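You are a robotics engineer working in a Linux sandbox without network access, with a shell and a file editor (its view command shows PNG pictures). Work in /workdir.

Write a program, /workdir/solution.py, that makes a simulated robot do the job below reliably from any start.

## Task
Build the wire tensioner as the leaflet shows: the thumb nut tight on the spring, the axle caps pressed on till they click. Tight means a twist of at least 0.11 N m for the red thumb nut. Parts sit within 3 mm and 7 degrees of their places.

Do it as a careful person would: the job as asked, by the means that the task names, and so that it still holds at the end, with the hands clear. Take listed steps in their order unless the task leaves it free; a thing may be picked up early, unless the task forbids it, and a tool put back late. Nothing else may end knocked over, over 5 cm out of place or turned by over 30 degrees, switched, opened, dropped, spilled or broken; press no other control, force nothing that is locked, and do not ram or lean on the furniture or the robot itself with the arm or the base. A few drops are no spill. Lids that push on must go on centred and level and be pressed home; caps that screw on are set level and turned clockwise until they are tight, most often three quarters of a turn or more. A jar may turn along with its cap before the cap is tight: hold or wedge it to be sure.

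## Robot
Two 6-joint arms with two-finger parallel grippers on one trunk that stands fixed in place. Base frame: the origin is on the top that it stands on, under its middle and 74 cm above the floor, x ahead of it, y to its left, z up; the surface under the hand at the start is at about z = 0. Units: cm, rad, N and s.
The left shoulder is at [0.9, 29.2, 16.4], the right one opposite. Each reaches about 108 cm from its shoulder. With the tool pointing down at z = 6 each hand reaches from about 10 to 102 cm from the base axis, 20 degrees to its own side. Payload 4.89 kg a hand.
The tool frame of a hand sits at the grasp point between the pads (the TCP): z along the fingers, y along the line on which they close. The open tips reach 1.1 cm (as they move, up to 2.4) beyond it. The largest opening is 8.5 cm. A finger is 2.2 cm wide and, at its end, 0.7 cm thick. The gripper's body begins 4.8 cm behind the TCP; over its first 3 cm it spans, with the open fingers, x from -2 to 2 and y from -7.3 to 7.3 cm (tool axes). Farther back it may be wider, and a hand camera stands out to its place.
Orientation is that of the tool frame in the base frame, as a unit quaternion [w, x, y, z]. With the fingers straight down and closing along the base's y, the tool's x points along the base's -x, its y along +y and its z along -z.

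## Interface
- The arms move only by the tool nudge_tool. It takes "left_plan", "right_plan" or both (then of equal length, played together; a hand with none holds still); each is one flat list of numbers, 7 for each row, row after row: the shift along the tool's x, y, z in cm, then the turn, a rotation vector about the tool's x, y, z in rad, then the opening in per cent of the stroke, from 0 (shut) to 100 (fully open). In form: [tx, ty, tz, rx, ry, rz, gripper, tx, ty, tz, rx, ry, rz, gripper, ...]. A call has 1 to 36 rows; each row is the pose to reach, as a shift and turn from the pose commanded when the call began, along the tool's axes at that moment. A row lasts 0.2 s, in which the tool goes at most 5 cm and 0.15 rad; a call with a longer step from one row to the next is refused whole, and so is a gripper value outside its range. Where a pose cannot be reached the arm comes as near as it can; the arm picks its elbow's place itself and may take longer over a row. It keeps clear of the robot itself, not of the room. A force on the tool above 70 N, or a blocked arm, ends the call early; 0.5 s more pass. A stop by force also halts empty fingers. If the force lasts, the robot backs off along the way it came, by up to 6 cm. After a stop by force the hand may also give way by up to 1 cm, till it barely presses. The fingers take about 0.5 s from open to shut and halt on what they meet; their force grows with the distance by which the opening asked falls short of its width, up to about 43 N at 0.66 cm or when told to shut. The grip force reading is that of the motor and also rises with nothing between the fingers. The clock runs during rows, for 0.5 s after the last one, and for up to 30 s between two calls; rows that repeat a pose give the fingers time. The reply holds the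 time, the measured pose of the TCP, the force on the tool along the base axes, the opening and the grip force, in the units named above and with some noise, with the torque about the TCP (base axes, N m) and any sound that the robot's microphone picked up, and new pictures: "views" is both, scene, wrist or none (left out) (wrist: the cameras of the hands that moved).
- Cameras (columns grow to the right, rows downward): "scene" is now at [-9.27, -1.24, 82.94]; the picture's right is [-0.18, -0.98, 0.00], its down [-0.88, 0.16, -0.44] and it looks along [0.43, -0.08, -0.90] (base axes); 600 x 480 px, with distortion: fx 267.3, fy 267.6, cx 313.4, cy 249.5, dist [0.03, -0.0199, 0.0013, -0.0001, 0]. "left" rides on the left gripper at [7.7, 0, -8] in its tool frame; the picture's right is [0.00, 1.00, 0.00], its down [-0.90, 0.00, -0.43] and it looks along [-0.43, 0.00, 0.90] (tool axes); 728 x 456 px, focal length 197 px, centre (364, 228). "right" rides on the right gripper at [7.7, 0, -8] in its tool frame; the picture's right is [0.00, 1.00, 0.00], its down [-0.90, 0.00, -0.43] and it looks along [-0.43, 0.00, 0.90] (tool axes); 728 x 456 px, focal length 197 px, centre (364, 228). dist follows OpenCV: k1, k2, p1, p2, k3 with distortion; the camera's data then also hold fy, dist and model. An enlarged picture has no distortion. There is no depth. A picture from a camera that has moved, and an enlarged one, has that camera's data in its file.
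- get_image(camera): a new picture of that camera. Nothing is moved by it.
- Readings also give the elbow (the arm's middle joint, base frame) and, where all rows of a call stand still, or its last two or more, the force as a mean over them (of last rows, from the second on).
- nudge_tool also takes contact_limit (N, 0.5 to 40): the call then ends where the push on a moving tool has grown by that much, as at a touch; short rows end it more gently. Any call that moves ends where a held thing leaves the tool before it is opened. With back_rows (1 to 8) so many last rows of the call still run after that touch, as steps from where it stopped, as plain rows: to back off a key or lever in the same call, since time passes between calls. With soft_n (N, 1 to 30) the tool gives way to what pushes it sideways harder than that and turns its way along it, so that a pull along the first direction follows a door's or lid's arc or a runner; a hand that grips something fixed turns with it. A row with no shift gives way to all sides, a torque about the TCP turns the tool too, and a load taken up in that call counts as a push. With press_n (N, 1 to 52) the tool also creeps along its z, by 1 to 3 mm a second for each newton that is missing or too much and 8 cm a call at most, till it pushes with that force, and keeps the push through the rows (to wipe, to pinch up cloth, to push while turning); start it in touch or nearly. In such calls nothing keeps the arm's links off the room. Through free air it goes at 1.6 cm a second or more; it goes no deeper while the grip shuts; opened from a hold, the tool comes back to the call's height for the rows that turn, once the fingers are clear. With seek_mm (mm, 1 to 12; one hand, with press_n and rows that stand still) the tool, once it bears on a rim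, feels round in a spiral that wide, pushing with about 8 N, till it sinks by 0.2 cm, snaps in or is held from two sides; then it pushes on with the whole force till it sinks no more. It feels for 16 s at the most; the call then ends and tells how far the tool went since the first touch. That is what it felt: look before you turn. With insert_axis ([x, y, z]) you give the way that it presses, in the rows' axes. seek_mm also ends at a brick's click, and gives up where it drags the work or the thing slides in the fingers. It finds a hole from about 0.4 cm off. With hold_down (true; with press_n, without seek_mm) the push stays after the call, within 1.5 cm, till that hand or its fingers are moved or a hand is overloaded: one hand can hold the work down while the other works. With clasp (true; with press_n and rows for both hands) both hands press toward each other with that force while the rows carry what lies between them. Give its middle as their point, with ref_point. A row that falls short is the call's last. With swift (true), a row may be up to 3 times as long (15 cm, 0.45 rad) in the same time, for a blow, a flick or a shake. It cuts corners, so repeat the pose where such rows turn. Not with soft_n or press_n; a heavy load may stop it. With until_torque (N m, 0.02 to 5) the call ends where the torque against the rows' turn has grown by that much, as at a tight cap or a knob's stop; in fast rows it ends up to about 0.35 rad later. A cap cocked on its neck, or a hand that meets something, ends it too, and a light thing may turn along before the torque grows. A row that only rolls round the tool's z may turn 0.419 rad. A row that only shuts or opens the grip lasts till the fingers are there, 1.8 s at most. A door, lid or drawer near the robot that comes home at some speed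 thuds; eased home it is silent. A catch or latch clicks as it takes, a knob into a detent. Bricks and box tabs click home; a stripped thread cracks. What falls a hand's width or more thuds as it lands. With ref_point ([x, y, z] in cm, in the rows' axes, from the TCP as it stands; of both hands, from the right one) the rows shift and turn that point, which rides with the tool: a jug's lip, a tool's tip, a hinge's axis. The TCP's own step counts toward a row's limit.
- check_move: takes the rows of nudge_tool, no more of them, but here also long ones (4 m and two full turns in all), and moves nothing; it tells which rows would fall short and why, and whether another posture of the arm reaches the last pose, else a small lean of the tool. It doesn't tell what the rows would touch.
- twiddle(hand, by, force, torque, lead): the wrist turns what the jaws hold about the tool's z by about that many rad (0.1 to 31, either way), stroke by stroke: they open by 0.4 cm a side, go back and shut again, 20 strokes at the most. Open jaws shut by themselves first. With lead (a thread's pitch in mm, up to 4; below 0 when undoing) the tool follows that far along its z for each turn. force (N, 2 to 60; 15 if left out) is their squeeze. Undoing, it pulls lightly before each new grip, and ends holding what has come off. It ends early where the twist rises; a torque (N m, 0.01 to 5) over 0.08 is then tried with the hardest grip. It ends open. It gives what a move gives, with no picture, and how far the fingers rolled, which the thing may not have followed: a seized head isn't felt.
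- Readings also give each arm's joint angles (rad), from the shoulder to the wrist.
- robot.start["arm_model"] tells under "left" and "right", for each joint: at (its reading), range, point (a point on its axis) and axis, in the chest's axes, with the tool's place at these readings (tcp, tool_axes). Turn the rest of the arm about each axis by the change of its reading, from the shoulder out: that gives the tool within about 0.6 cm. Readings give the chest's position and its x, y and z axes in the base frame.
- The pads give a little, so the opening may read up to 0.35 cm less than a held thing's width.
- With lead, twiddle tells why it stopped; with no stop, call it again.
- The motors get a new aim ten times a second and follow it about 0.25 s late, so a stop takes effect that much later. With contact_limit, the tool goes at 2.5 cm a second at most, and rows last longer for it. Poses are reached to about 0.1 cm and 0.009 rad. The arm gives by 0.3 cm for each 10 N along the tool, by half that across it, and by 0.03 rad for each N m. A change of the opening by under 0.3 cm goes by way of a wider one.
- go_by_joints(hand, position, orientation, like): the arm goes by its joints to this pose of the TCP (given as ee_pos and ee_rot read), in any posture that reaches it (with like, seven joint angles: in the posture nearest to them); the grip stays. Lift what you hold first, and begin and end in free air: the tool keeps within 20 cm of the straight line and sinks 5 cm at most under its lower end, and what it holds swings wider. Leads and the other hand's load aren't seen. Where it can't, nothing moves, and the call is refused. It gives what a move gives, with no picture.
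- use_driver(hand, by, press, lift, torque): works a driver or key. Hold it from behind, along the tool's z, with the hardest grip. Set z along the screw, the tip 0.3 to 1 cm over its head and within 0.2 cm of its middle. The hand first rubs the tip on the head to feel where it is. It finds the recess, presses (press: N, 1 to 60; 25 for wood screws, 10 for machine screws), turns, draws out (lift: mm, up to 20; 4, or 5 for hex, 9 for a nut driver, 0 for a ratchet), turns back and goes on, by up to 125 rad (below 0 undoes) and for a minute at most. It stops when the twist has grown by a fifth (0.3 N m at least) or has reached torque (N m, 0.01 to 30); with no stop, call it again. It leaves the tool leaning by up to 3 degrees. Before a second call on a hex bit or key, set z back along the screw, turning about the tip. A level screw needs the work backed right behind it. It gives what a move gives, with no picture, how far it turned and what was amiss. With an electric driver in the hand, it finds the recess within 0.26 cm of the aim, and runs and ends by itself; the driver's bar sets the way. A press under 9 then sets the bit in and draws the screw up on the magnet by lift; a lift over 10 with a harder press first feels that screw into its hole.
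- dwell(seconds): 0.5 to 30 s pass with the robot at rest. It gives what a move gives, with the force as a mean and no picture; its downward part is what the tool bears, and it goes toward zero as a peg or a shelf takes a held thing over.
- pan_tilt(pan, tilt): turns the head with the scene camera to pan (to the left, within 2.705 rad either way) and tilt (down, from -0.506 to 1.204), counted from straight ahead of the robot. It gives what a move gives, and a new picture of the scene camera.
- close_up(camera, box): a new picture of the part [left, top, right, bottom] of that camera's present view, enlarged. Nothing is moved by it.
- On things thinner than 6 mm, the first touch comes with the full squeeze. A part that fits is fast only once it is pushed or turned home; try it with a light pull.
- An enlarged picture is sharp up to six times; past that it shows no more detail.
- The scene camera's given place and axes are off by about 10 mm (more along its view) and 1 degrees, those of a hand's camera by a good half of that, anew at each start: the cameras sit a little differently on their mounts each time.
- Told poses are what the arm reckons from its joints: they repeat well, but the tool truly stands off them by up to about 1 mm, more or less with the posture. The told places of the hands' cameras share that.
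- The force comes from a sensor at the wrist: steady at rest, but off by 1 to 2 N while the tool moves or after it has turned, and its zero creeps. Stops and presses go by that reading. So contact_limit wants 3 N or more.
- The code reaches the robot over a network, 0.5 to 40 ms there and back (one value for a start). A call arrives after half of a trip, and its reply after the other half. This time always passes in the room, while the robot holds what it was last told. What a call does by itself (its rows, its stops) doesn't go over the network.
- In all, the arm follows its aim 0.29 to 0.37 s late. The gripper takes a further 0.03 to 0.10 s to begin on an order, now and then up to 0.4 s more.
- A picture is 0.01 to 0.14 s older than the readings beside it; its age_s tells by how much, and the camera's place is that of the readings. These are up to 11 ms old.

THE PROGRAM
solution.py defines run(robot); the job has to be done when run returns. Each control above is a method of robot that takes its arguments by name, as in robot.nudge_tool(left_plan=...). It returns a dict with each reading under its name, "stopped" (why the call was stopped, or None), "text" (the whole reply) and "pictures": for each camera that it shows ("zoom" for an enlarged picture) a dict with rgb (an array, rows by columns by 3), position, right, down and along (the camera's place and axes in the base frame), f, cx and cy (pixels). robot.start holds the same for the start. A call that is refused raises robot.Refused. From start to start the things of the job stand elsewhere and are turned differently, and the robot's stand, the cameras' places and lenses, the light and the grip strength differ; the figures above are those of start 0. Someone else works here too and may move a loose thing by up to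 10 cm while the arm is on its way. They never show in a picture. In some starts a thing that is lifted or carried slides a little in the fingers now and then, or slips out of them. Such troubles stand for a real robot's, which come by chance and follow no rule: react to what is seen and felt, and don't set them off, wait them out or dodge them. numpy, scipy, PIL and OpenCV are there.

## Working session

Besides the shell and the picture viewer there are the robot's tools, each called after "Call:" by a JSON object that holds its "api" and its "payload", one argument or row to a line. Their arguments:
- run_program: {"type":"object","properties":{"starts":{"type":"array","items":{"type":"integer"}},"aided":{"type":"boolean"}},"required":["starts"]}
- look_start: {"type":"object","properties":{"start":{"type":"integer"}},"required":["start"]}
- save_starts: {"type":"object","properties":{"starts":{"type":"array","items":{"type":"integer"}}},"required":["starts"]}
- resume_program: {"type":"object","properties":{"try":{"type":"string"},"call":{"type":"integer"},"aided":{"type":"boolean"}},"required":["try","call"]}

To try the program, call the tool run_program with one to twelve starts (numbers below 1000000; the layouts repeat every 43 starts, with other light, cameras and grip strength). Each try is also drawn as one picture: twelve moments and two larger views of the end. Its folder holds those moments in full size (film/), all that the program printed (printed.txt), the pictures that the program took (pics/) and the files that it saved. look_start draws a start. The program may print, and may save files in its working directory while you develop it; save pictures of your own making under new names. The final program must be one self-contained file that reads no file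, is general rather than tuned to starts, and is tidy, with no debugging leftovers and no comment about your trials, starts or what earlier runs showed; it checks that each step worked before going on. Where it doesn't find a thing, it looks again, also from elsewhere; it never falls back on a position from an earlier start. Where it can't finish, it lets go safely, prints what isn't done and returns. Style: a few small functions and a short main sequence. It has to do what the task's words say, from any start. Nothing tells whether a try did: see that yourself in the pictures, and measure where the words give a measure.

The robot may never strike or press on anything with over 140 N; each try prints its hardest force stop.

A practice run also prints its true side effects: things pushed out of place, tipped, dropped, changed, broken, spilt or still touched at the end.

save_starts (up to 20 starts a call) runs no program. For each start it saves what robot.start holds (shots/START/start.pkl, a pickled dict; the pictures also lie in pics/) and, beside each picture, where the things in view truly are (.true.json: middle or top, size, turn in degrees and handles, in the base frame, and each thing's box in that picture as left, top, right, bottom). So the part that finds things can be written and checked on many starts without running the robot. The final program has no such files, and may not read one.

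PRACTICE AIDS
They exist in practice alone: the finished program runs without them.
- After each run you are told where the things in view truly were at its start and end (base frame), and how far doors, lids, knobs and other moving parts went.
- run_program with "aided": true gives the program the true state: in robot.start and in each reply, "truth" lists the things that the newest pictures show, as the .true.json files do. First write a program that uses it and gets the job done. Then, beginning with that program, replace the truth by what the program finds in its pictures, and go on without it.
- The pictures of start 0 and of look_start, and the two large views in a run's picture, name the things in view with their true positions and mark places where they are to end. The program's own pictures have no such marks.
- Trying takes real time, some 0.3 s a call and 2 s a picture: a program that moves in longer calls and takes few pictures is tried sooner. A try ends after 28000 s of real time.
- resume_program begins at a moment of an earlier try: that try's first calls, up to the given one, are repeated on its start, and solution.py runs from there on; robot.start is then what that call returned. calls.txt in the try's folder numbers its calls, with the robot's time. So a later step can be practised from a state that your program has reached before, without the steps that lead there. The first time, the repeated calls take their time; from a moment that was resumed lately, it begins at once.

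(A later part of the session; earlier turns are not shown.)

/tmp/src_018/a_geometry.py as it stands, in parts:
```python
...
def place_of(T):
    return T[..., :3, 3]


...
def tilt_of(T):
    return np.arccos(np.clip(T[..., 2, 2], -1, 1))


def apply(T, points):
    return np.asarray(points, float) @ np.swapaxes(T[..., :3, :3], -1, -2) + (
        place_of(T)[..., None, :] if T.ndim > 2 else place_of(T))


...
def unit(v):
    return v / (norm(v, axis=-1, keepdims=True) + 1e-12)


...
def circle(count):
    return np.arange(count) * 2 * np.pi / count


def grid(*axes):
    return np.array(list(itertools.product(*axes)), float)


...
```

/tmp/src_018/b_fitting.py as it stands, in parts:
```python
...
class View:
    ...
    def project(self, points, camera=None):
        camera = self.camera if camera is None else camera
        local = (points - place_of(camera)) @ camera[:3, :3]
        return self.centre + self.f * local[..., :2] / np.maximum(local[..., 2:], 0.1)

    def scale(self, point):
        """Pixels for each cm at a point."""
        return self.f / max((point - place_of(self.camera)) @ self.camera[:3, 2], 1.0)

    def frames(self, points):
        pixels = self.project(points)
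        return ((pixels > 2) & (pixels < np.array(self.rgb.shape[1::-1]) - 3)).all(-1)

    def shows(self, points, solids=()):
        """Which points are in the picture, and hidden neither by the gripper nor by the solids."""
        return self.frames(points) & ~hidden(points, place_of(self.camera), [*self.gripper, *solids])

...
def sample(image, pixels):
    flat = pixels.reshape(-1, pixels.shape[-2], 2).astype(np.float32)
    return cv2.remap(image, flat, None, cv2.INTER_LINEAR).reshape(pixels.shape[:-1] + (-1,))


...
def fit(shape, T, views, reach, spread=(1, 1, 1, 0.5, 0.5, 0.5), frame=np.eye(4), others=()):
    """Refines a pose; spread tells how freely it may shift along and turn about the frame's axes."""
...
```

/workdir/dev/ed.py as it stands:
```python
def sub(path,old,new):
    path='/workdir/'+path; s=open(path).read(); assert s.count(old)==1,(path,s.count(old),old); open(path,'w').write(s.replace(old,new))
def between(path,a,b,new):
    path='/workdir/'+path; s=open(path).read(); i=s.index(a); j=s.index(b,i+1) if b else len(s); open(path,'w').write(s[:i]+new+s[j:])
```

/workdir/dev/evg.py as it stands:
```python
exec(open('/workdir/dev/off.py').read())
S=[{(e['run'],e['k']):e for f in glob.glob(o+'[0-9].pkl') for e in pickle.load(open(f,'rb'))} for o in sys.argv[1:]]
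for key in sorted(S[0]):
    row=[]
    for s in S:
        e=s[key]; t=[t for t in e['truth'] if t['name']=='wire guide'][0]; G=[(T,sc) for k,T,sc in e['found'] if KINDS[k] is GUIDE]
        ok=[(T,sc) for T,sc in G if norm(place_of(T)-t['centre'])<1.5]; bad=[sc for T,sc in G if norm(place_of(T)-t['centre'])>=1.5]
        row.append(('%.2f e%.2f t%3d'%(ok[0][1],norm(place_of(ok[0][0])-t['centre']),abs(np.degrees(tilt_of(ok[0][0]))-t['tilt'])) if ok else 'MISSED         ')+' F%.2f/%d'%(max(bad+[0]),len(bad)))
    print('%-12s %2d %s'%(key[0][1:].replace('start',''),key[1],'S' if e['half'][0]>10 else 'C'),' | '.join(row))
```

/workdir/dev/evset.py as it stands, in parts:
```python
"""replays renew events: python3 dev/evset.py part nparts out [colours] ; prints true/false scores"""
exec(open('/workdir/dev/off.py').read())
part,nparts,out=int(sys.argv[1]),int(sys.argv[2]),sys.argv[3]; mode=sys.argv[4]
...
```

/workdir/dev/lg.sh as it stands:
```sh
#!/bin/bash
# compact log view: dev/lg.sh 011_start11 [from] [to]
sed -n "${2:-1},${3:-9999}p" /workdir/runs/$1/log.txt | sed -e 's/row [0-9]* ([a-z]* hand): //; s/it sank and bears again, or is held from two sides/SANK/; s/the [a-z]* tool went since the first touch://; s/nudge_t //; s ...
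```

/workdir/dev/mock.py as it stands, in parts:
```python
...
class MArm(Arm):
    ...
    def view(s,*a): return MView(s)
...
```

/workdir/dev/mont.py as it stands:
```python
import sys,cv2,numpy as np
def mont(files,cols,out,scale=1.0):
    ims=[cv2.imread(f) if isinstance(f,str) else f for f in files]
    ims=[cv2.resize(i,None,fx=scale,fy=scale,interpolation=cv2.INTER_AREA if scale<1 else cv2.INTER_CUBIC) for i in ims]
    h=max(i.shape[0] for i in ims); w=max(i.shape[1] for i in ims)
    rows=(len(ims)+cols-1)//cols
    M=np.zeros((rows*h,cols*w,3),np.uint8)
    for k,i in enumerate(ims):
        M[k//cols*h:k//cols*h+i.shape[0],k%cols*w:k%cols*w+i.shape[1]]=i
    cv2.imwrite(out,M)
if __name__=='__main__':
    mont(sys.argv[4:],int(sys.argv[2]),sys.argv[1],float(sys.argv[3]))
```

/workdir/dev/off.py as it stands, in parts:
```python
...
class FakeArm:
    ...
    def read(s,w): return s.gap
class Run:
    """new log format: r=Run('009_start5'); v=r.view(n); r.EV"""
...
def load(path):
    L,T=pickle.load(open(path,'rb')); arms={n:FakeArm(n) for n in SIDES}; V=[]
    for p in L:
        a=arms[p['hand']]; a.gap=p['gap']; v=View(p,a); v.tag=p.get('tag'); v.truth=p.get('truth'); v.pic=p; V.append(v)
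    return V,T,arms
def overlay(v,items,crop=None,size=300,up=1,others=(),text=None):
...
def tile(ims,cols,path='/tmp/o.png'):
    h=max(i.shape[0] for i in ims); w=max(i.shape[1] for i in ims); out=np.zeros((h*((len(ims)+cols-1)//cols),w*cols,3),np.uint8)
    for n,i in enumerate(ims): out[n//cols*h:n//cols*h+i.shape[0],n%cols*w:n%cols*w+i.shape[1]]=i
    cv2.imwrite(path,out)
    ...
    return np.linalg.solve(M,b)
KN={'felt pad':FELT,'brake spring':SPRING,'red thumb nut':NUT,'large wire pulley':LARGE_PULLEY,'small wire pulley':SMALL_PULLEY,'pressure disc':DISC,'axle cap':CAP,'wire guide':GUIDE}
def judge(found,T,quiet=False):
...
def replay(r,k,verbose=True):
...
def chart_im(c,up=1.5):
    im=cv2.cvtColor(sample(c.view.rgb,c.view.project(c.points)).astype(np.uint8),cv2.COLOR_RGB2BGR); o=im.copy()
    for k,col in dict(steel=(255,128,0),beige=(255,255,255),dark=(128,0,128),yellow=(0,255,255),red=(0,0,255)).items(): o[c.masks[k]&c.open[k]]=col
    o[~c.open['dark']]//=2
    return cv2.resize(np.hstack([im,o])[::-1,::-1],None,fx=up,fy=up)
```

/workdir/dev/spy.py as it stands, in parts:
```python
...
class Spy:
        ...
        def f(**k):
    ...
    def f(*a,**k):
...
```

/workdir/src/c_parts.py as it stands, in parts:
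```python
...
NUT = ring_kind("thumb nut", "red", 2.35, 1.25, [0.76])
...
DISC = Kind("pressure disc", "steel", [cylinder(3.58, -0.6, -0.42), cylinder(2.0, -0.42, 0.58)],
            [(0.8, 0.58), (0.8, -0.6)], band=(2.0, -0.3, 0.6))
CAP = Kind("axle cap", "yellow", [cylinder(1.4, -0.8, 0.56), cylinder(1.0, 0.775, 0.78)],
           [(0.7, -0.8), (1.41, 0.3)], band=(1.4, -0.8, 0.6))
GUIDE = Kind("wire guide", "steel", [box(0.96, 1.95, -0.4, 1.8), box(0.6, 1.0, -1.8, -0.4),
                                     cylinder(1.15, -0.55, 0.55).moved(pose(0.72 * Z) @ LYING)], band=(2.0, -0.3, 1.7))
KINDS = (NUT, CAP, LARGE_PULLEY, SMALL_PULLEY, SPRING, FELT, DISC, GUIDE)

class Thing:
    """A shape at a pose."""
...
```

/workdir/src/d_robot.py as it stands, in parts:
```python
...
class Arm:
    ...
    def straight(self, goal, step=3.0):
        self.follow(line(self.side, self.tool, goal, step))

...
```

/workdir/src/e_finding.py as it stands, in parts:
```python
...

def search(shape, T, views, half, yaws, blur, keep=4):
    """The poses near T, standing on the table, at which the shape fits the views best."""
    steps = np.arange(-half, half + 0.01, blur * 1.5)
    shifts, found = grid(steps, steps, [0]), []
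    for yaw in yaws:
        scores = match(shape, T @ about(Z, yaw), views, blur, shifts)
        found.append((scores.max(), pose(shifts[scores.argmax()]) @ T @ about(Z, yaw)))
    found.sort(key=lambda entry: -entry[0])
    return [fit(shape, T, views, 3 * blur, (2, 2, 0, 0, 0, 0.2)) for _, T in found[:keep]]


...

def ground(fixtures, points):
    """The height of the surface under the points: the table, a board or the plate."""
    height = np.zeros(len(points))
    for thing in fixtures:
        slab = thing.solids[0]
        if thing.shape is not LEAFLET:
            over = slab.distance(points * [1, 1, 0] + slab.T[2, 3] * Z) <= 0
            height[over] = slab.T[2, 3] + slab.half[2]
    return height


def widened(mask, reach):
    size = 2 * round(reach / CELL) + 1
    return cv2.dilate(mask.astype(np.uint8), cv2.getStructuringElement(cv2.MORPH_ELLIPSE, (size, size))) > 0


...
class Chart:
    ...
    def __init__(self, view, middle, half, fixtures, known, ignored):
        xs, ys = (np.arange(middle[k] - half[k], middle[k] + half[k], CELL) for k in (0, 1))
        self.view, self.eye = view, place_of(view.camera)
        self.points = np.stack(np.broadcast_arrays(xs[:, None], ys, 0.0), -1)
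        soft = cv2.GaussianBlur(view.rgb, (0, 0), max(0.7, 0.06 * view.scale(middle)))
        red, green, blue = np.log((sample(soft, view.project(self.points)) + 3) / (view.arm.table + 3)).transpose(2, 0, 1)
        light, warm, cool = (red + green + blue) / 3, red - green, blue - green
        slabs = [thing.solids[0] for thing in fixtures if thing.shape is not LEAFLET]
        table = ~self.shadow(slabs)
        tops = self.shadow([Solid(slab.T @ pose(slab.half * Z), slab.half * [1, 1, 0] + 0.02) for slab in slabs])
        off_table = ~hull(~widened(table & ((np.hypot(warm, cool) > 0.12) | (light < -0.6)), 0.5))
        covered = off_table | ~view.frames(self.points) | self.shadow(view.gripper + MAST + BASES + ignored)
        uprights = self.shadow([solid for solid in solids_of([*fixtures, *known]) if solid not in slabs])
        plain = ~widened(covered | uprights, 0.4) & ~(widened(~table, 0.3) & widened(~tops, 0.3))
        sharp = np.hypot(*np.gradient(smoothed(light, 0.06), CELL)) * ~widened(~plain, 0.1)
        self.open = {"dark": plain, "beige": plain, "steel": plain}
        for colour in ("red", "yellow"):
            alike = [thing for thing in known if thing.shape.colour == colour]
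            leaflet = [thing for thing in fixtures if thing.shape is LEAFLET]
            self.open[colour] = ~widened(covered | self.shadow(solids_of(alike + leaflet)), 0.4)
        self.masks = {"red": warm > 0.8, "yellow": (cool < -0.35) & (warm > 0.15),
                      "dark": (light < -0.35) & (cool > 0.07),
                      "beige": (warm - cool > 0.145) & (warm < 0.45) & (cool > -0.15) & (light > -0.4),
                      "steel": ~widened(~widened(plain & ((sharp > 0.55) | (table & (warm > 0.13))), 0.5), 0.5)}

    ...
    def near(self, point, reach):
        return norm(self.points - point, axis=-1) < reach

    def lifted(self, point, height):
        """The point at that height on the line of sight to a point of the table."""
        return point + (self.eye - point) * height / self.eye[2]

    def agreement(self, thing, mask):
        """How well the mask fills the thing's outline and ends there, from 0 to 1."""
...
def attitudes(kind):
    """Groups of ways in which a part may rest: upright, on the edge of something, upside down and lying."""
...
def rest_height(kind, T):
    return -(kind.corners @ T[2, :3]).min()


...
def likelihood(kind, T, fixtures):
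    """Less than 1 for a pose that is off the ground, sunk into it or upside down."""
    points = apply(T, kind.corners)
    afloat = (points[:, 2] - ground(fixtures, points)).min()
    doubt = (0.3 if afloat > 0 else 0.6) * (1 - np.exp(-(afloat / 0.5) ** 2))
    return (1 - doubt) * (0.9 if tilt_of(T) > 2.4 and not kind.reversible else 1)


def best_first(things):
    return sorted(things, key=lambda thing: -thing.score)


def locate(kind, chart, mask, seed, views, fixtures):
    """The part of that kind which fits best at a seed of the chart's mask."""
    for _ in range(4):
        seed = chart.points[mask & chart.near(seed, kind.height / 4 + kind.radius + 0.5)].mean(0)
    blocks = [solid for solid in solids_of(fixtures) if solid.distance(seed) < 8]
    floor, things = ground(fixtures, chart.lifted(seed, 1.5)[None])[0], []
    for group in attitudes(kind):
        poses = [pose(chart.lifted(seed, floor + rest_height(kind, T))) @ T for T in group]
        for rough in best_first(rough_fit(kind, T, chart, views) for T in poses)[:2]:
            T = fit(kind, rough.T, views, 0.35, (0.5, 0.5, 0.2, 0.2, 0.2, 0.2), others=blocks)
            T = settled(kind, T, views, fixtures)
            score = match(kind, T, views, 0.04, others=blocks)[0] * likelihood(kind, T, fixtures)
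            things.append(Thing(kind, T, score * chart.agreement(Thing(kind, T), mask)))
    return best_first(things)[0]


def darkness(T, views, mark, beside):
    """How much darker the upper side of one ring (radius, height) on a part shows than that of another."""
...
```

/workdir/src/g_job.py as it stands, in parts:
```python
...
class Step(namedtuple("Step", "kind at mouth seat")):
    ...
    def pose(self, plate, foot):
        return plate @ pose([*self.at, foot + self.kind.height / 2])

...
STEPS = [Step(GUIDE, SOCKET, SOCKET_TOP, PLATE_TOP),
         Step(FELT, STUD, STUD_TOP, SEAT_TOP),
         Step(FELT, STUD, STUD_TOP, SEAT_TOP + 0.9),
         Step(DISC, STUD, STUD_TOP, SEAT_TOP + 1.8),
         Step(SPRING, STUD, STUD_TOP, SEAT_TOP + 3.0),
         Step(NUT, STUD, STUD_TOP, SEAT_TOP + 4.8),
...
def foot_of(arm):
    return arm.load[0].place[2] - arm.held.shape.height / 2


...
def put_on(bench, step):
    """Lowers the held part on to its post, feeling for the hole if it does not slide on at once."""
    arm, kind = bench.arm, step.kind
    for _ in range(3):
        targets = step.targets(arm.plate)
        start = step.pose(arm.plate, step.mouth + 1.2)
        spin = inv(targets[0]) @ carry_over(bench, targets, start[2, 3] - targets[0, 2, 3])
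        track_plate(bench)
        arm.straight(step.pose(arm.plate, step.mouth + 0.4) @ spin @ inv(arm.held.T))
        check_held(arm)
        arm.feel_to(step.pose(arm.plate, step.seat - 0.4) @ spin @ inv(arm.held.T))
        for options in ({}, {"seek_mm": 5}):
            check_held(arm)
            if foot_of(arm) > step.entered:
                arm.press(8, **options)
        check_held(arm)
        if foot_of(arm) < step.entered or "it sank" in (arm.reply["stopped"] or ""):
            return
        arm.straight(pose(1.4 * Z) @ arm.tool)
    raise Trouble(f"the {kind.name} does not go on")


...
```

```bash
cd /workdir/dev && python3 - <<'E'
from ed import *
sub('src/e_finding.py','''def search(shape, T, views, half, yaws, blur, keep=4):''','''def tints(view, points):
    """How much lighter, redder and bluer than the table the view is at the points."""
    soft = cv2.GaussianBlur(view.rgb, (0, 0), max(0.7, 0.06 * view.scale(points.reshape(-1, 3).mean(0))))
    red, green, blue = np.log((sample(soft, view.project(points)) + 3) / (view.arm.table + 3)).T
    return (red + green + blue).T / 3, (red - green).T, (blue - green).T


def is_pink(warm, cool):
    return (warm > 0.33) & (warm < 0.7) & (cool > 0.03)


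def search(shape, T, views, half, yaws, blur, keep=4):''')
sub('src/e_finding.py','''        soft = cv2.GaussianBlur(view.rgb, (0, 0), max(0.7, 0.06 * view.scale(middle)))
        red, green, blue = np.log((sample(soft, view.project(self.points)) + 3) / (view.arm.table + 3)).transpose(2, 0, 1)
        light, warm, cool = (red + green + blue) / 3, red - green, blue - green
''','''        light, warm, cool = tints(view, self.points)
''')
sub('src/e_finding.py','''        self.masks = {"red"''','''        unlike_ground = plain & ((sharp > 0.55) | (table & (warm > 0.13)) | is_pink(warm, cool))
        self.masks = {"red"''')
sub('src/e_finding.py','~widened(~widened(plain & ((sharp > 0.55) | (table & (warm > 0.13))), 0.5), 0.5)}','~widened(~widened(unlike_ground, 0.5), 0.5)}')
sub('src/e_finding.py','''def best_first(things):''','''def eyelet_weight(T, views):
    """More than 1 where a view shows the pink eyelet of a guide at that pose, else less."""
    points, solids = apply(T, EYELET), Thing(GUIDE, T).solids
    pink = max((is_pink(*tints(view, points)[1:]) & view.shows(points, solids)).sum() for view in views)
    return np.interp(pink, [1, 6], [0.8, 1.5])


def best_first(things):''')
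sub('src/e_finding.py','''            things.append(Thing(kind, T, score * chart.agreement''','''            score *= eyelet_weight(T, views) if kind is GUIDE else 1
            things.append(Thing(kind, T, score * chart.agreement''')
sub('src/c_parts.py','KINDS = (NUT','EYELET = np.array([(side * 0.57, 0.42 * np.cos(a), 0.72 + 0.42 * np.sin(a)) for side in (-1, 1) for a in circle(12)])\nKINDS = (NUT')
E
cd ..; (python3 dev/evset.py 0 2 /tmp/g_new guide &  python3 dev/evset.py 1 2 /tmp/g_new guide; wait); python3 dev/evg.py /tmp/g_old /tmp/g_new
```

```text
18_1          0 S 0.31 e0.05 t  0 F0.00/0 | 0.47 e0.05 t  0 F0.00/0
18_1          3 C 0.30 e0.10 t  0 F0.00/0 | 0.47 e0.10 t  0 F0.00/0
18_10         0 S 0.34 e0.17 t  0 F0.00/0 | MISSED          F0.00/0
18_10         1 S 0.38 e0.32 t  0 F0.00/0 | MISSED          F0.33/1
18_10         3 C 0.39 e0.17 t  0 F0.00/0 | 0.59 e0.17 t  0 F0.00/0
18_13         0 S 0.34 e0.14 t  0 F0.00/0 | 0.50 e0.14 t  0 F0.00/0
18_13         1 S 0.28 e0.18 t  0 F0.00/0 | 0.41 e0.18 t  0 F0.00/0
18_13         3 C 0.38 e0.06 t  0 F0.00/0 | 0.58 e0.06 t  0 F0.00/0
18_16         0 S 0.32 e0.17 t  0 F0.00/0 | 0.48 e0.17 t  0 F0.00/0
18_16         2 C 0.36 e0.08 t  0 F0.00/0 | 0.55 e0.08 t  0 F0.00/0
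18_16         3 S 0.26 e0.17 t179 F0.00/0 | 0.21 e0.17 t179 F0.00/0
18_17         0 S 0.41 e0.08 t  0 F0.00/0 | 0.61 e0.08 t  0 F0.00/0
18_17         2 C 0.38 e0.06 t  0 F0.00/0 | 0.57 e0.06 t  0 F0.00/0
18_19         0 S 0.32 e0.14 t  0 F0.15/1 | 0.48 e0.14 t  0 F0.00/0
18_19         2 C 0.33 e0.15 t  0 F0.00/0 | 0.50 e0.15 t  0 F0.00/0
18_3          0 S 0.37 e0.13 t  0 F0.00/0 | 0.48 e0.33 t179 F0.00/0
18_3          2 C 0.31 e0.14 t  0 F0.00/0 | 0.45 e0.14 t  0 F0.00/0
18_4          0 S 0.29 e0.06 t  0 F0.26/1 | 0.44 e0.06 t  0 F0.20/1
18_4          3 C 0.29 e0.06 t  0 F0.00/0 | 0.44 e0.06 t  0 F0.00/0
18_5          0 S 0.41 e0.05 t  0 F0.00/0 | 0.62 e0.05 t  0 F0.00/0
18_5          2 C 0.38 e0.08 t  0 F0.00/0 | 0.57 e0.08 t  0 F0.00/0
18_6          0 S 0.33 e0.25 t  7 F0.00/0 | 0.26 e0.25 t  7 F0.00/0
18_6          2 C 0.35 e0.06 t  0 F0.00/0 | 0.52 e0.06 t  0 F0.00/0
18_8          0 S 0.34 e0.26 t  0 F0.00/0 | 0.36 e0.26 t  0 F0.00/0
18_8          1 S 0.28 e0.26 t  0 F0.00/0 | 0.43 e0.26 t  0 F0.00/0
18_8          2 C 0.40 e0.28 t  0 F0.00/0 | 0.60 e0.28 t  0 F0.00/0
18_9          0 S 0.30 e0.05 t  0 F0.00/0 | 0.45 e0.05 t  0 F0.00/0
18_9          2 C 0.43 e0.16 t  0 F0.00/0 | 0.64 e0.16 t  0 F0.00/0
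20_12         0 S 0.33 e0.09 t  0 F0.16/1 | 0.50 e0.09 t  0 F0.00/0
20_12         2 C 0.33 e0.09 t  0 F0.00/0 | 0.49 e0.09 t  0 F0.00/0
20_13         0 S 0.33 e0.12 t  0 F0.00/0 | 0.50 e0.12 t  0 F0.00/0
20_13         1 S 0.26 e0.17 t  0 F0.00/0 | 0.38 e0.17 t  0 F0.00/0
20_13         2 C 0.38 e0.04 t  0 F0.00/0 | 0.57 e0.03 t  0 F0.00/0
20_43         0 S 0.31 e0.57 t  0 F0.00/0 | 0.46 e0.36 t179 F0.00/0
20_43        17 C 0.17 e0.03 t  0 F0.00/0 | 0.27 e0.03 t  0 F0.00/0
20_43        18 S 0.25 e0.08 t  0 F0.00/0 | 0.38 e0.08 t  0 F0.00/0
20_43        19 S 0.33 e0.07 t  0 F0.19/1 | 0.50 e0.07 t  0 F0.00/0
20_43        21 C 0.24 e0.03 t  0 F0.00/0 | 0.36 e0.03 t  0 F0.00/0
20_43        23 S 0.33 e0.21 t  0 F0.00/0 | 0.49 e0.21 t  0 F0.00/0
20_43        24 C 0.35 e0.19 t  0 F0.00/0 | 0.53 e0.19 t  0 F0.00/0
20_43        28 S 0.42 e0.21 t  0 F0.30/2 | 0.63 e0.21 t  0 F0.20/1
20_44         0 S 0.31 e0.03 t  0 F0.00/0 | 0.46 e0.03 t  0 F0.00/0
20_44         2 C 0.24 e0.15 t  0 F0.00/0 | 0.38 e0.15 t  0 F0.00/0
20_45         0 S 0.32 e0.11 t  0 F0.00/0 | 0.48 e0.11 t  0 F0.00/0
20_49         0 S MISSED          F0.00/0 | 0.49 e0.25 t  7 F0.00/0
20_50         0 S 0.29 e0.43 t  0 F0.00/0 | 0.30 e1.41 t 89 F0.00/0
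20_50         2 C 0.39 e0.10 t  0 F0.00/0 | 0.59 e0.10 t  0 F0.00/0
20_50         3 S 0.45 e0.83 t 29 F0.00/0 | 0.36 e0.83 t 29 F0.00/0
20_53         0 S 0.23 e0.06 t  0 F0.00/0 | 0.18 e0.06 t  0 F0.00/0
20_53         1 S 0.36 e0.06 t  0 F0.00/0 | MISSED          F0.40/1
20_53         2 C 0.38 e0.15 t  0 F0.00/0 | 0.51 e0.19 t  0 F0.00/0
20_53         3 C 0.39 e0.13 t  0 F0.00/0 | 0.58 e0.13 t  0 F0.00/0
20_54         0 S 0.50 e0.07 t  0 F0.36/1 | 0.76 e0.07 t  0 F0.29/1
20_54         2 C 0.23 e0.66 t  0 F0.20/1 | 0.34 e0.66 t  0 F0.16/1
20_62         0 S 0.35 e0.06 t  0 F0.00/0 | 0.52 e0.06 t  0 F0.00/0
20_62         2 C 0.28 e0.11 t  0 F0.00/0 | 0.43 e0.11 t  0 F0.00/0
```

```bash
cd /workdir && python3 - <<'E'
exec(open('dev/off.py').read())
ims=[]
for name,k in (('018_start10',0),('018_start10',1),('020_start53',1),('020_start50',0),('020_start54',2),('018_start3',0)):
    r=Run(name); vs,charts,found,truth,fx=replay(r,k,False); t=[t for t in truth if t['name']=='wire guide'][0]; c=np.array(t['centre'])
    G=[f for f in found if norm(f.place-c)<4]; print(name,k,c,t['yaw'],[(f.shape.name,f.place.round(1),round(f.score,2),int(np.degrees(tilt_of(f.T)))) for f in G])
    for ch in charts:
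        if ch.near(c*[1,1,0],0.3).any() and ch.view.frames(c[None])[0]:
            ims.append(overlay(ch.view,[(f.shape,f.T) for f in G],(c,4),200,text=name[4:]+' %d'%k))
            i,j=np.unravel_index(norm(ch.points-c*[1,1,0],axis=-1).argmin(),ch.points.shape[:2]); m=np.pad((ch.masks['steel']&ch.open['steel'])*155+ch.open['steel']*100,50)[i:i+100,j:j+100]
            ims.append(cv2.cvtColor(cv2.resize(m.astype(np.uint8),(200,200)),cv2.COLOR_GRAY2BGR))
tile(ims,6)
E
```

```text
018_start10 0 [9.  1.8 1.8] -4.0 [('pressure disc', array([8.8, 1.8, 1.8]), np.float64(0.28), 90)]
018_start10 1 [9.  1.8 1.8] -4.0 [('wire guide', array([8.7, 0.2, 1. ]), np.float64(0.33), 89)]
020_start53 1 [9.  1.8 1.8] -4.0 [('wire guide', array([9.1, 0. , 1. ]), np.float64(0.4), 89)]
020_start50 0 [ 10.7 -17.5   1.8] -68.0 [('wire guide', array([ 11.4, -16.6,   1. ]), np.float64(0.3), 89)]
020_start54 2 [ 38.9 -32.7   0.5] -128.0 [('wire guide', array([ 38.3, -32.4,   0.6]), np.float64(0.34), 90)]
018_start3 0 [ 40.2 -31.6   1.8] 29.0 [('wire guide', array([ 40.4, -31.8,   1.8]), np.float64(0.48), 179)]
```

View /tmp/o.png

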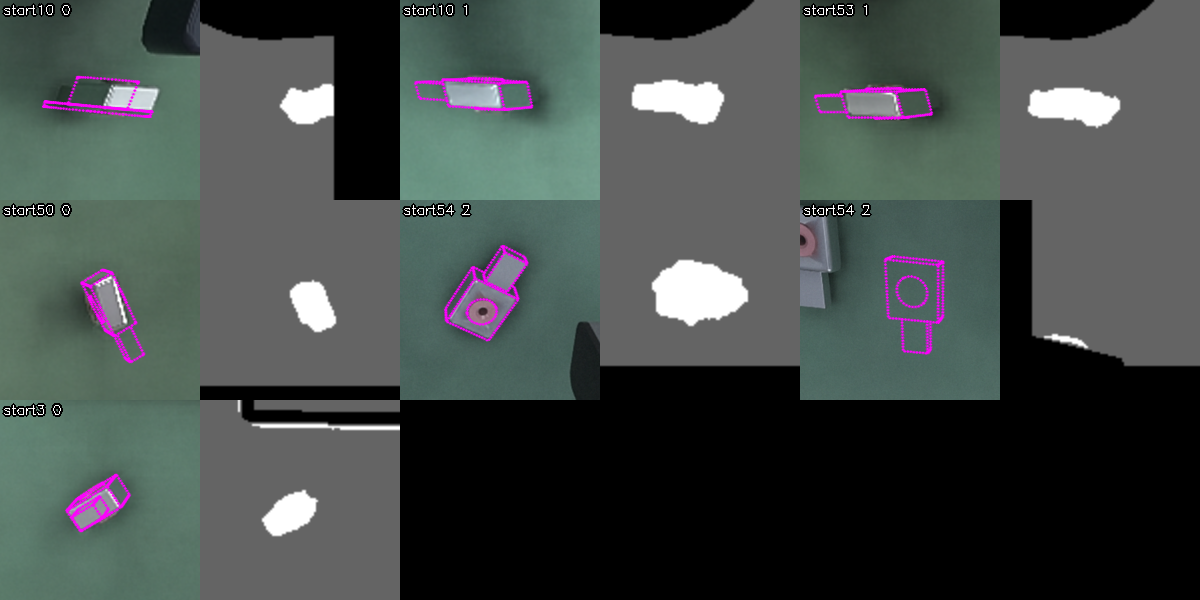

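```bash
cd /workdir/dev && python3 - <<'E'
from ed import *
sub('src/e_finding.py','''            score *= eyelet_weight(T, views) if kind is GUIDE else 1
''','')
sub('src/e_finding.py','''    return best_first(things)[0]


def darkness''','''    best = best_first(things)[0]
    return Thing(kind, best.T, best.score * eyelet_weight(best, views)) if kind is GUIDE else best


def darkness''')
between('src/e_finding.py','def eyelet_weight','def best_first','''def eyelet_weight(guide, views):
    """From 1 to 1.5, as clearly as a view shows the guide's pink eyelet: its grey edges alone are often faint."""
    points = apply(guide.T, EYELET)
    pink = max((is_pink(*tints(view, points)[1:]) & view.shows(points, guide.solids)).sum() for view in views)
    return np.interp(pink, [1, 5], [1, 1.5])


''')
E
cd ..; (python3 dev/evset.py 0 2 /tmp/g_new guide &  python3 dev/evset.py 1 2 /tmp/g_new guide; wait); python3 dev/evg.py /tmp/g_old /tmp/g_new | awk '{ if ($0 ~ /MISSED/ || $0 ~ /\| 0\.[0-3]/ || $0 !~ /t  0 F0.00\/0$/) print }'
```

```text
18_10         0 S 0.34 e0.17 t  0 F0.00/0 | 0.34 e0.17 t  0 F0.00/0
18_10         1 S 0.38 e0.32 t  0 F0.00/0 | 0.38 e0.32 t  0 F0.00/0
18_16         3 S 0.26 e0.17 t179 F0.00/0 | 0.26 e0.17 t179 F0.00/0
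18_19         0 S 0.32 e0.14 t  0 F0.15/1 | 0.48 e0.14 t  0 F0.15/1
18_4          0 S 0.29 e0.06 t  0 F0.26/1 | 0.44 e0.06 t  0 F0.26/1
18_6          0 S 0.33 e0.25 t  7 F0.00/0 | 0.33 e0.25 t  7 F0.00/0
20_12         0 S 0.33 e0.09 t  0 F0.16/1 | 0.50 e0.09 t  0 F0.16/1
20_13         1 S 0.26 e0.17 t  0 F0.00/0 | 0.38 e0.17 t  0 F0.00/0
20_43         0 S 0.31 e0.57 t  0 F0.00/0 | 0.31 e0.57 t  0 F0.00/0
20_43        17 C 0.17 e0.03 t  0 F0.00/0 | 0.27 e0.03 t  0 F0.00/0
20_43        18 S 0.25 e0.08 t  0 F0.00/0 | 0.38 e0.08 t  0 F0.00/0
20_43        19 S 0.33 e0.07 t  0 F0.19/1 | 0.50 e0.07 t  0 F0.19/1
20_43        21 C 0.24 e0.03 t  0 F0.00/0 | 0.36 e0.03 t  0 F0.00/0
20_43        28 S 0.42 e0.21 t  0 F0.30/2 | 0.63 e0.21 t  0 F0.30/2
20_44         2 C 0.24 e0.15 t  0 F0.00/0 | 0.38 e0.15 t  0 F0.00/0
20_49         0 S MISSED          F0.00/0 | 0.49 e0.25 t  7 F0.00/0
20_50         0 S 0.29 e0.43 t  0 F0.00/0 | 0.29 e0.43 t  0 F0.00/0
20_50         3 S 0.45 e0.83 t 29 F0.00/0 | 0.45 e0.83 t 29 F0.00/0
20_53         0 S 0.23 e0.06 t  0 F0.00/0 | 0.23 e0.06 t  0 F0.00/0
20_53         1 S 0.36 e0.06 t  0 F0.00/0 | 0.36 e0.06 t  0 F0.00/0
20_54         0 S 0.50 e0.07 t  0 F0.36/1 | 0.76 e0.07 t  0 F0.36/1
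20_54         2 C 0.23 e0.66 t  0 F0.20/1 | 0.34 e0.66 t  0 F0.20/1
```

```bash
cd /workdir && W=260 dev/lg.sh 020_start50 1 400 | sed -n '/562 .*axle cap real/,$p' | head -40;  W=260 dev/lg.sh 020_start44 1 400 | sed -n '/pressure disc real/,$p' | head -12;  W=260 dev/lg.sh 020_start54 1 400 | sed -n '/spring real/,$p' | head -14
```

```text
562 998 ===== axle cap real 1826
569 1007 renew #18 inspect 0.5s axle cap 0.45 [23.5 -11.3 0.9] tilt 20 err [0.07 0.23 0.24] tt 90
569 1007 way ('right', 0) 2.1s
577 1020 held 0.37 [-0.23 0. -0.29] [0. -0. -0.] 0.39 pic 160
577 1020 pick (([-0.61, 0. , 1.62]), 'pitch 14', 'lean 7', 'gap', 1.41, 30.5)
580 1023 held 0.01 [0. 0. 0.] [0. -0. 0.] 0.36 pic 161
581 1023 plate [-0.01 0.03] -0.004 0.59 pic 162
583 1026 touch [28.82, -5.35, 7.31]
585 1042 seek [0.12, 1.02, -0.65] [29.01, -4.25, 6.63]
589 1045 held 0.01 [-0. -0. 0.01] [-0. -0. 0.] 0.37 pic 163
590 1045 plate [0.02 -0.08] -0.000 0.59 pic 164
592 1047 touch [28.88, -5.37, 7.31]
594 1062 seek [0.18, 1.49, -1.02] [29.05, -3.82, 6.24]
594 1062 in axle cap foot 0.32 post-part [-1.23 -0.97 0.31]
599 1069 plate [0.02 -0.01] 0.001 0.62 pic 165
600 1069 foot None 0.29 pic 166
603 1071 plate [-0.02 0.01] 0.001 0.62 pic 167
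604 1071 foot None 0.32 pic 168
609 1081 !! TROUBLE in build/make_fast : the axle cap does not sit in its place
612 1085 ===== axle cap real 2041
615 1087 plate [-0.01 -0.01] -0.000 0.62 pic 169
616 1087 foot None 0.32 pic 170
624 1098 renew #19 inspect 0.3s axle cap 0.52 [29.6 -2.7 2.5] tilt 152 err [0.12 0.2 0.05] tt 134
631 1108 renew #20 inspect 0.4s axle cap 0.56 [29.6 -2.9 2.5] tilt 140 err [0.1 0.03 -0. ] tt 134
631 1108 way ('right', 8) 4.8s
639 1124 held 0.09 [0.08 0. 0.01] [0. 0.01 0. ] 0.45 pic 175
639 1124 pick (([0.17, 0. , 2.73]), 'pitch 134', 'lean 20', 'gap', 1.41, 31.2)
642 1127 held 0.02 [0. 0. 0.01] [0. 0.01 0. ] 0.44 pic 176
643 1131 touch [29.32, -16.12, 3.42]
653 1146 renew #21 inspect 0.5s axle cap 0.57 [30. -18. 1.5] tilt 89 err [0.1 0.13 0. ] tt 90
653 1146 way ('right', 0) 7.1s
661 1165 held 0.04 [-0.01 0. -0.02] [0. -0.01 0. ] 0.55 pic 180
661 1165 pick (([-0.12, 0. , 2.39]), 'pitch 59', 'lean 29', 'gap', 1.41, 31.1)
664 1170 held 0.02 [0.01 -0. -0.02] [0. -0. 0.] 0.55 pic 181
665 1170 plate [-0. -0.08] -0.001 0.40 pic 182
667 1173 touch [27.48, -5.32, 5.78]
667 1173 in axle cap foot 0.18 post-part [-0.01 -0. 0.01]
672 1180 plate [0.03 0.05] -0.002 0.38 pic 183
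673 1180 foot 0.15 0.46 pic 184
676 1184 plate [0.01 0.02] 0.005 0.61 pic 185
197 313 ===== pressure disc real 614
204 322 renew #5 inspect 2.8s spring 0.50 [19.4 12.2 1.7] tilt 0 err [0.05 0.05 -0.02] tt 0 | pressure disc 0.28 [26. 13. 1.9] tilt 19 err [0.19 0.21 0.49] tt 0
204 322 way ('right', 0) 1.4s
211 339 !! TROUBLE in build/fetch/pick_up : the fingers did not shut on the pressure disc as they should
214 344 ===== pressure disc real 658
217 346 plate [-0. 0.04] -0.001 0.54 pic 67
218 346 foot None 0.20 pic 68
230 368 renew #6 inspect 1.6s pressure disc 0.47 [25.8 11.1 1.2] tilt 16 err [0.05 0.1 0.05] tt 16
230 368 way ('right', 0) 1.8s
238 380 held 0.08 [-0.07 0.01 0.01] [0. -0. -0.] 0.49 pic 72
238 380 pick (([-0.06, 0.01, 2.18]), 'pitch 0', 'lean 16', 'gap', 2.0, 36.0)
241 383 held 0.02 [-0.01 0. 0.02] [-0. -0. 0.] 0.47 pic 73
261 406 ===== spring real 685
268 414 renew #11 inspect 1.1s spring 0.49 [17.5 2.9 0.9] tilt 0 err [-0.12 -0.05 -0.02] tt 0
268 414 way ('right', 0) 1.0s
275 426 !! TROUBLE in build/fetch/pick_up/measure_held : the spring is not held as it should be
278 431 ===== spring real 718
281 432 plate [0.02 -0.03] 0.001 0.54 pic 83
282 432 foot None 0.09 pic 84
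290 445 renew #12 inspect 0.6s spring 0.46 [17.6 2.7 1.1] tilt 18 err [0.07 -0.16 0.16] tt 0
297 455 renew #13 inspect 0.9s spring 0.44 [17.4 2.8 0.9] tilt 0 err [-0.05 -0.06 -0.02] tt 0
297 455 way ('right', 0) 1.2s
305 466 held 0.14 [-0.14 -0. -0.01] [-0. -0. 0.] 0.49 pic 89
305 466 pick (([-0.06, -0. , 1.78]), 'pitch 0', 'lean 0', 'gap', 1.37, 41.8)
308 469 held 0.02 [-0.01 0.01 0. ] [-0. 0. 0.] 0.52 pic 90
309 469 plate [-0.02 0.01] -0.002 0.54 pic 91
```

```bash
cd /workdir && python3 - <<'E'
exec(open('dev/off.py').read())
ims=[]
for name,k,what in (('020_start50',18,'axle cap'),('020_start50',3,'axle cap'),('020_start44',5,'pressure disc')):
    r=Run(name); vs,charts,found,truth,fx=replay(r,k,False); pl=r.EV[k]['places'][0]
    t=min([t for t in truth if t['name']==what],key=lambda t:norm(t['centre']-pl)); c=np.array(t['centre'])
    G=[f for f in found if norm(f.place-c)<1.5]; print(name,k,c,t['yaw'],t['tilt'],[(f.shape.name,f.place.round(1),round(f.score,2),int(np.degrees(tilt_of(f.T)))) for f in G])
    for v in vs:
        if v.frames(c[None])[0]:
            ims.append(overlay(v,[],(c,3),300,text=name[4:]+' %d'%k)); ims.append(overlay(v,[(f.shape,f.T) for f in G],(c,3),300))
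tile(ims,4)
E
```

```text
020_start50 18 [ 23.4 -11.5   0.7] 2.0 90 [('axle cap', array([ 23.5, -11.3,   0.9]), np.float64(0.45), 159)]
020_start50 3 [ 23.4 -11.5   0.7] 2.0 90 [('axle cap', array([ 23.5, -11.3,   1. ]), np.float64(0.61), 16)]
020_start44 5 [25.8 12.8  1.4] 143.0 0 [('pressure disc', array([26. , 13. ,  1.8]), np.float64(0.29), 16)]
```

View /tmp/o.png

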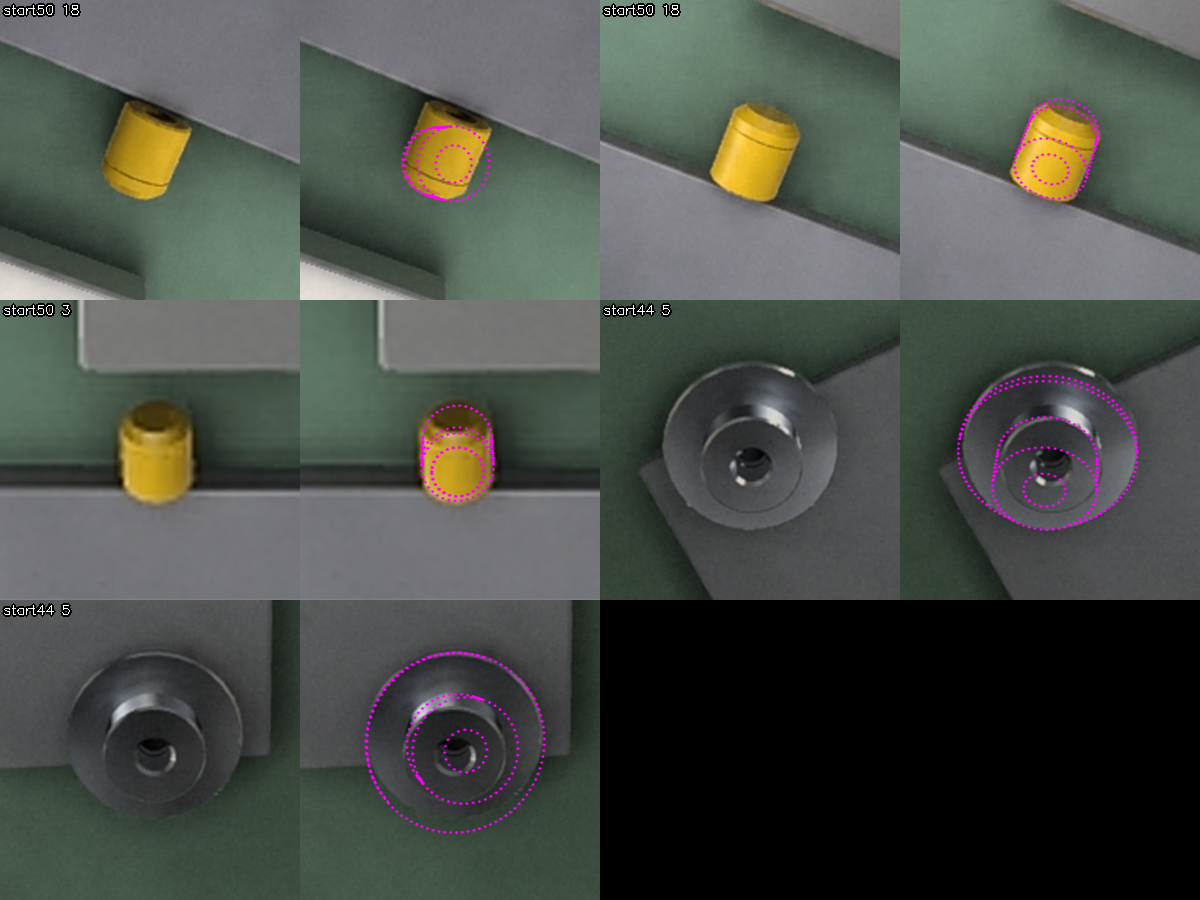

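```bash
cd /workdir && cat > /tmp/dbg.py <<'E'
exec(open('/workdir/dev/off.py').read())
_l=likelihood; _m=match; _rf=rough_fit; _loc=locate
for name,k,kind in (('020_start50',18,CAP),('020_start44',5,DISC)):
    r=Run(name); pl=r.EV[k]['places'][0]
    def locate(kd,chart,mask,seed,views,fixtures):
        global ON; ON=kd is kind and norm((seed-pl)[:2])<3
        if ON: print('seed',seed,len(views))
        return _loc(kd,chart,mask,seed,views,fixtures)
    def rough_fit(kd,T,chart,views):
        t=_rf(kd,T,chart,views)
        if ON and tilt_of(T)<0.01: print('   rough',place_of(T),'->',t.place,t.score)
        return t
    def likelihood(kd,T,fx):
        l=_l(kd,T,fx)
        if ON: print('  ',place_of(T),'t%d'%np.degrees(tilt_of(T)),'match %.2f like %.2f'%(LAST[0],l))
        return l
    def match(*a,**kw):
        global LAST; LAST=_m(*a,**kw); return LAST
    vs,charts,found,truth,fx=replay(r,k,False)
    if kind is DISC:
        T=fit(DISC,pose([25.8,12.8,1.4]),vs,0.2,(1,1,0,0,0,0)); print(place_of(T),_m(DISC,T,vs,0.04),[c.agreement(Thing(DISC,T),c.masks['steel']) for c in charts]); tile([chart_im(c) for c in charts],2)
E
python3 /tmp/dbg.py
```

```text
seed [ 23.345 -11.242   0.   ] 2
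   rough [ 23.512 -11.426   0.8  ] -> [ 23.512 -11.426   0.8  ] 0.6336469223728127
   [ 23.573 -11.308   0.8  ] t0 match 0.42 like 1.00
   [ 23.504 -11.402   0.78 ] t179 match 0.41 like 0.90
   [ 23.512 -11.354   1.195] t21 match 0.47 like 0.96
   [ 23.495 -11.46    0.834] t17 match 0.45 like 0.95
   [ 23.475 -11.274   0.937] t159 match 0.51 like 0.90
   [ 23.461 -11.279   0.941] t158 match 0.51 like 0.90
   [ 23.511 -11.662   0.7  ] t90 match 0.51 like 0.54
   [ 23.594 -11.48    0.7  ] t89 match 0.43 like 1.00
seed [25.955 14.071  0.   ] 2
   rough [25.886 12.775  1.4  ] -> [26.486 12.775  1.4  ] 0.3318719800461252
   [26.475 12.781  1.4  ] t0 match 0.21 like 1.00
   [25.865 12.901  0.477] t176 match 0.43 like 0.37
   [25.838 12.833  1.219] t19 match 0.31 like 0.57
   [25.996 13.031  1.837] t16 match 0.29 like 0.99
   [25.778 12.776  0.783] t168 match 0.38 like 0.40
   [25.894 12.78   0.858] t152 match 0.33 like 0.38
   [26.278 12.256  1.79 ] t89 match 0.16 like 0.45
   [25.824 12.137  2.579] t89 match 0.16 like 1.00
[25.867 12.914  1.4  ] [0.423] [np.float64(0.9983164983164983), np.float64(0.9885433715220949)]
```

View /tmp/o.png

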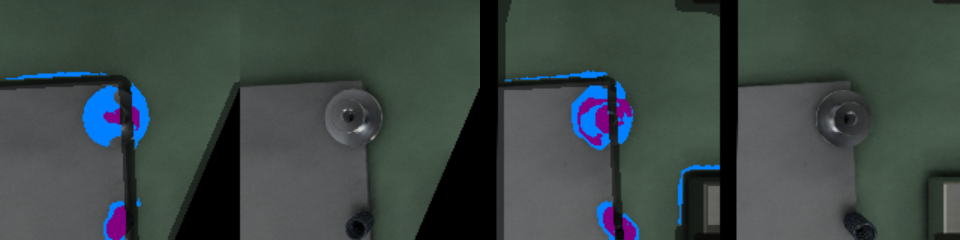

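```bash
cd /workdir && cat > dev/evc.py <<'E'
exec(open('/workdir/dev/off.py').read())
S=[{(e['run'],e['k']):e for f in glob.glob(o+'[0-9].pkl') for e in pickle.load(open(f,'rb'))} for o in sys.argv[1:]]
n=0; bads=np.zeros(len(S),int); mean=np.zeros(len(S))
for key in sorted(S[0]):
    e=S[0][key]; fitted=[s.kind for s in STEPS[e['done']:]]
    truth={(t['name'],tuple(np.round(np.array(t['centre'])/1.5))):t for t in e['truth']}.values()
    for t in truth:
        kind=KN[t['name']]
        if kind not in fitted or norm((e['places'][0]-t['centre'])[:2])>4.5 or (t['centre'][2]>2.5 and t['tilt']<5 and kind is not GUIDE): continue
        row=[];B=[]
        for s in S:
            ok=[(T,sc) for k,T,sc in s[key]['found'] if KINDS[k] is kind and norm(place_of(T)-t['centre'])<1.5]
            if not ok: row.append('MISSED'); B.append(1); continue
            T,sc=ok[0]; a=np.degrees(tilt_of(T)); dt=abs(a-t['tilt']); dt=min(dt,abs(180-a-t['tilt'])) if kind.reversible else dt; er=norm(place_of(T)-t['centre'])
            row.append('%.2f e%.2f dt%3d'%(sc,er,dt)); B.append(int(er>0.33 or dt>8)); mean[len(B)-1]+=sc
        n+=1; bads+=B
        if any(B): print('%-7s %2d %-8s t%3d'%(key[0][1:].replace('start',''),key[1],kind.name[-8:],t['tilt']),' | '.join(row))
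print(n,bads,mean/n)
E
(python3 dev/evset.py 0 2 /tmp/c_old close &  python3 dev/evset.py 1 2 /tmp/c_old close; wait); python3 dev/evc.py /tmp/c_old
```

```text
18_6     3 felt pad t  0 0.39 e0.52 dt  0
20_44    5 ure disc t  0 0.29 e0.53 dt 16
20_50    4 re guide t120 0.33 e0.85 dt 30
20_50    5 re guide t120 0.57 e0.82 dt 29
20_50   18 axle cap t 90 0.45 e0.34 dt 69
300 [5] [0.591]
```

```bash
cd /workdir/dev && python3 - <<'E'
from ed import *
sub('src/e_finding.py','''def ground(fixtures, points):
    """The height of the surface under the points: the table, a board or the plate."""''','''def ground(fixtures, points, margin=0.0):
    """The height of the surface under the points: the table, or a board or the plate widened by the margin."""''')
sub('src/e_finding.py','slab.T[2, 3] * Z) <= 0','slab.T[2, 3] * Z) <= margin')
sub('src/e_finding.py','''    afloat = (points[:, 2] - ground(fixtures, points)).min()
    doubt = (0.3 if afloat > 0 else 0.6) * (1 - np.exp(-(afloat / 0.5) ** 2))
''','''    least, most = ((points[:, 2] - ground(fixtures, points, margin)).min() for margin in (0.3, -0.3))
    doubt = [0.3, 0.6] @ (1 - np.exp(-4 * np.square([max(least, 0), min(most, 0)])))
''')
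between('src/e_finding.py','def rough_fit','def likelihood','''def rough_fit(kind, T, eye, leading, views):
    """The pose shifted level to fit the leading views, then along the line of sight to fit all, and how well."""
    across = grid(*[np.linspace(-1, 1, 11)] * 2, [0])
    T = pose(across[match(kind, T, leading, 0.14, across).argmax()]) @ T
    along = np.outer([0, -0.3, 0.3, -0.6, 0.6, -0.9, 0.9], unit(eye - place_of(T)))
    scores = match(kind, T, views, 0.12, along) - 0.03 * norm(along, axis=1)
    return Thing(kind, pose(along[scores.argmax()]) @ T, scores.max())


''')
sub('src/e_finding.py','''    for group in attitudes(kind):
        poses = [pose(chart.lifted(seed, floor + rest_height(kind, T))) @ T for T in group]
        for rough in best_first(rough_fit(kind, T, chart, views) for T in poses)[:2]:''','''    for group, leading in itertools.product(attitudes(kind), [[chart.view], views][:len(views)]):
        poses = [pose(chart.lifted(seed, floor + rest_height(kind, T))) @ T for T in group]
        for rough in best_first(rough_fit(kind, T, chart.eye, leading, views) for T in poses)[:2]:''')
sub('src/g_job.py','''        if foot_of(arm) < step.entered or "it sank" in (arm.reply["stopped"] or ""):
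            return
''','''        sunk = foot_of(arm) < step.entered or "it sank" in (arm.reply["stopped"] or "")
        if sunk and norm((arm.load[0].place - place_of(step.pose(arm.plate, 0)))[:2]) < 0.9:
            return
''')
sub('src/g_job.py','''        arm.straight(pose(1.4 * Z) @ arm.tool)
    raise''','''        arm.straight(pose((step.mouth + 1.4 - foot_of(arm)) * Z) @ arm.tool)
    raise''')
E
cd ..; (python3 dev/evset.py 0 2 /tmp/c_new close &  python3 dev/evset.py 1 2 /tmp/c_new close; wait); python3 dev/evc.py /tmp/c_old /tmp/c_new
```

```text
18_6     3 felt pad t  0 0.39 e0.52 dt  0 | 0.39 e0.52 dt  0
20_44    5 ure disc t  0 0.29 e0.53 dt 16 | 0.42 e0.13 dt  0
20_50    4 re guide t120 0.33 e0.85 dt 30 | 0.58 e0.82 dt 29
20_50    5 re guide t120 0.57 e0.82 dt 29 | 0.57 e0.82 dt 29
20_50   18 axle cap t 90 0.45 e0.34 dt 69 | 0.51 e0.20 dt  0
300 [5 3] [0.591 0.593]
```

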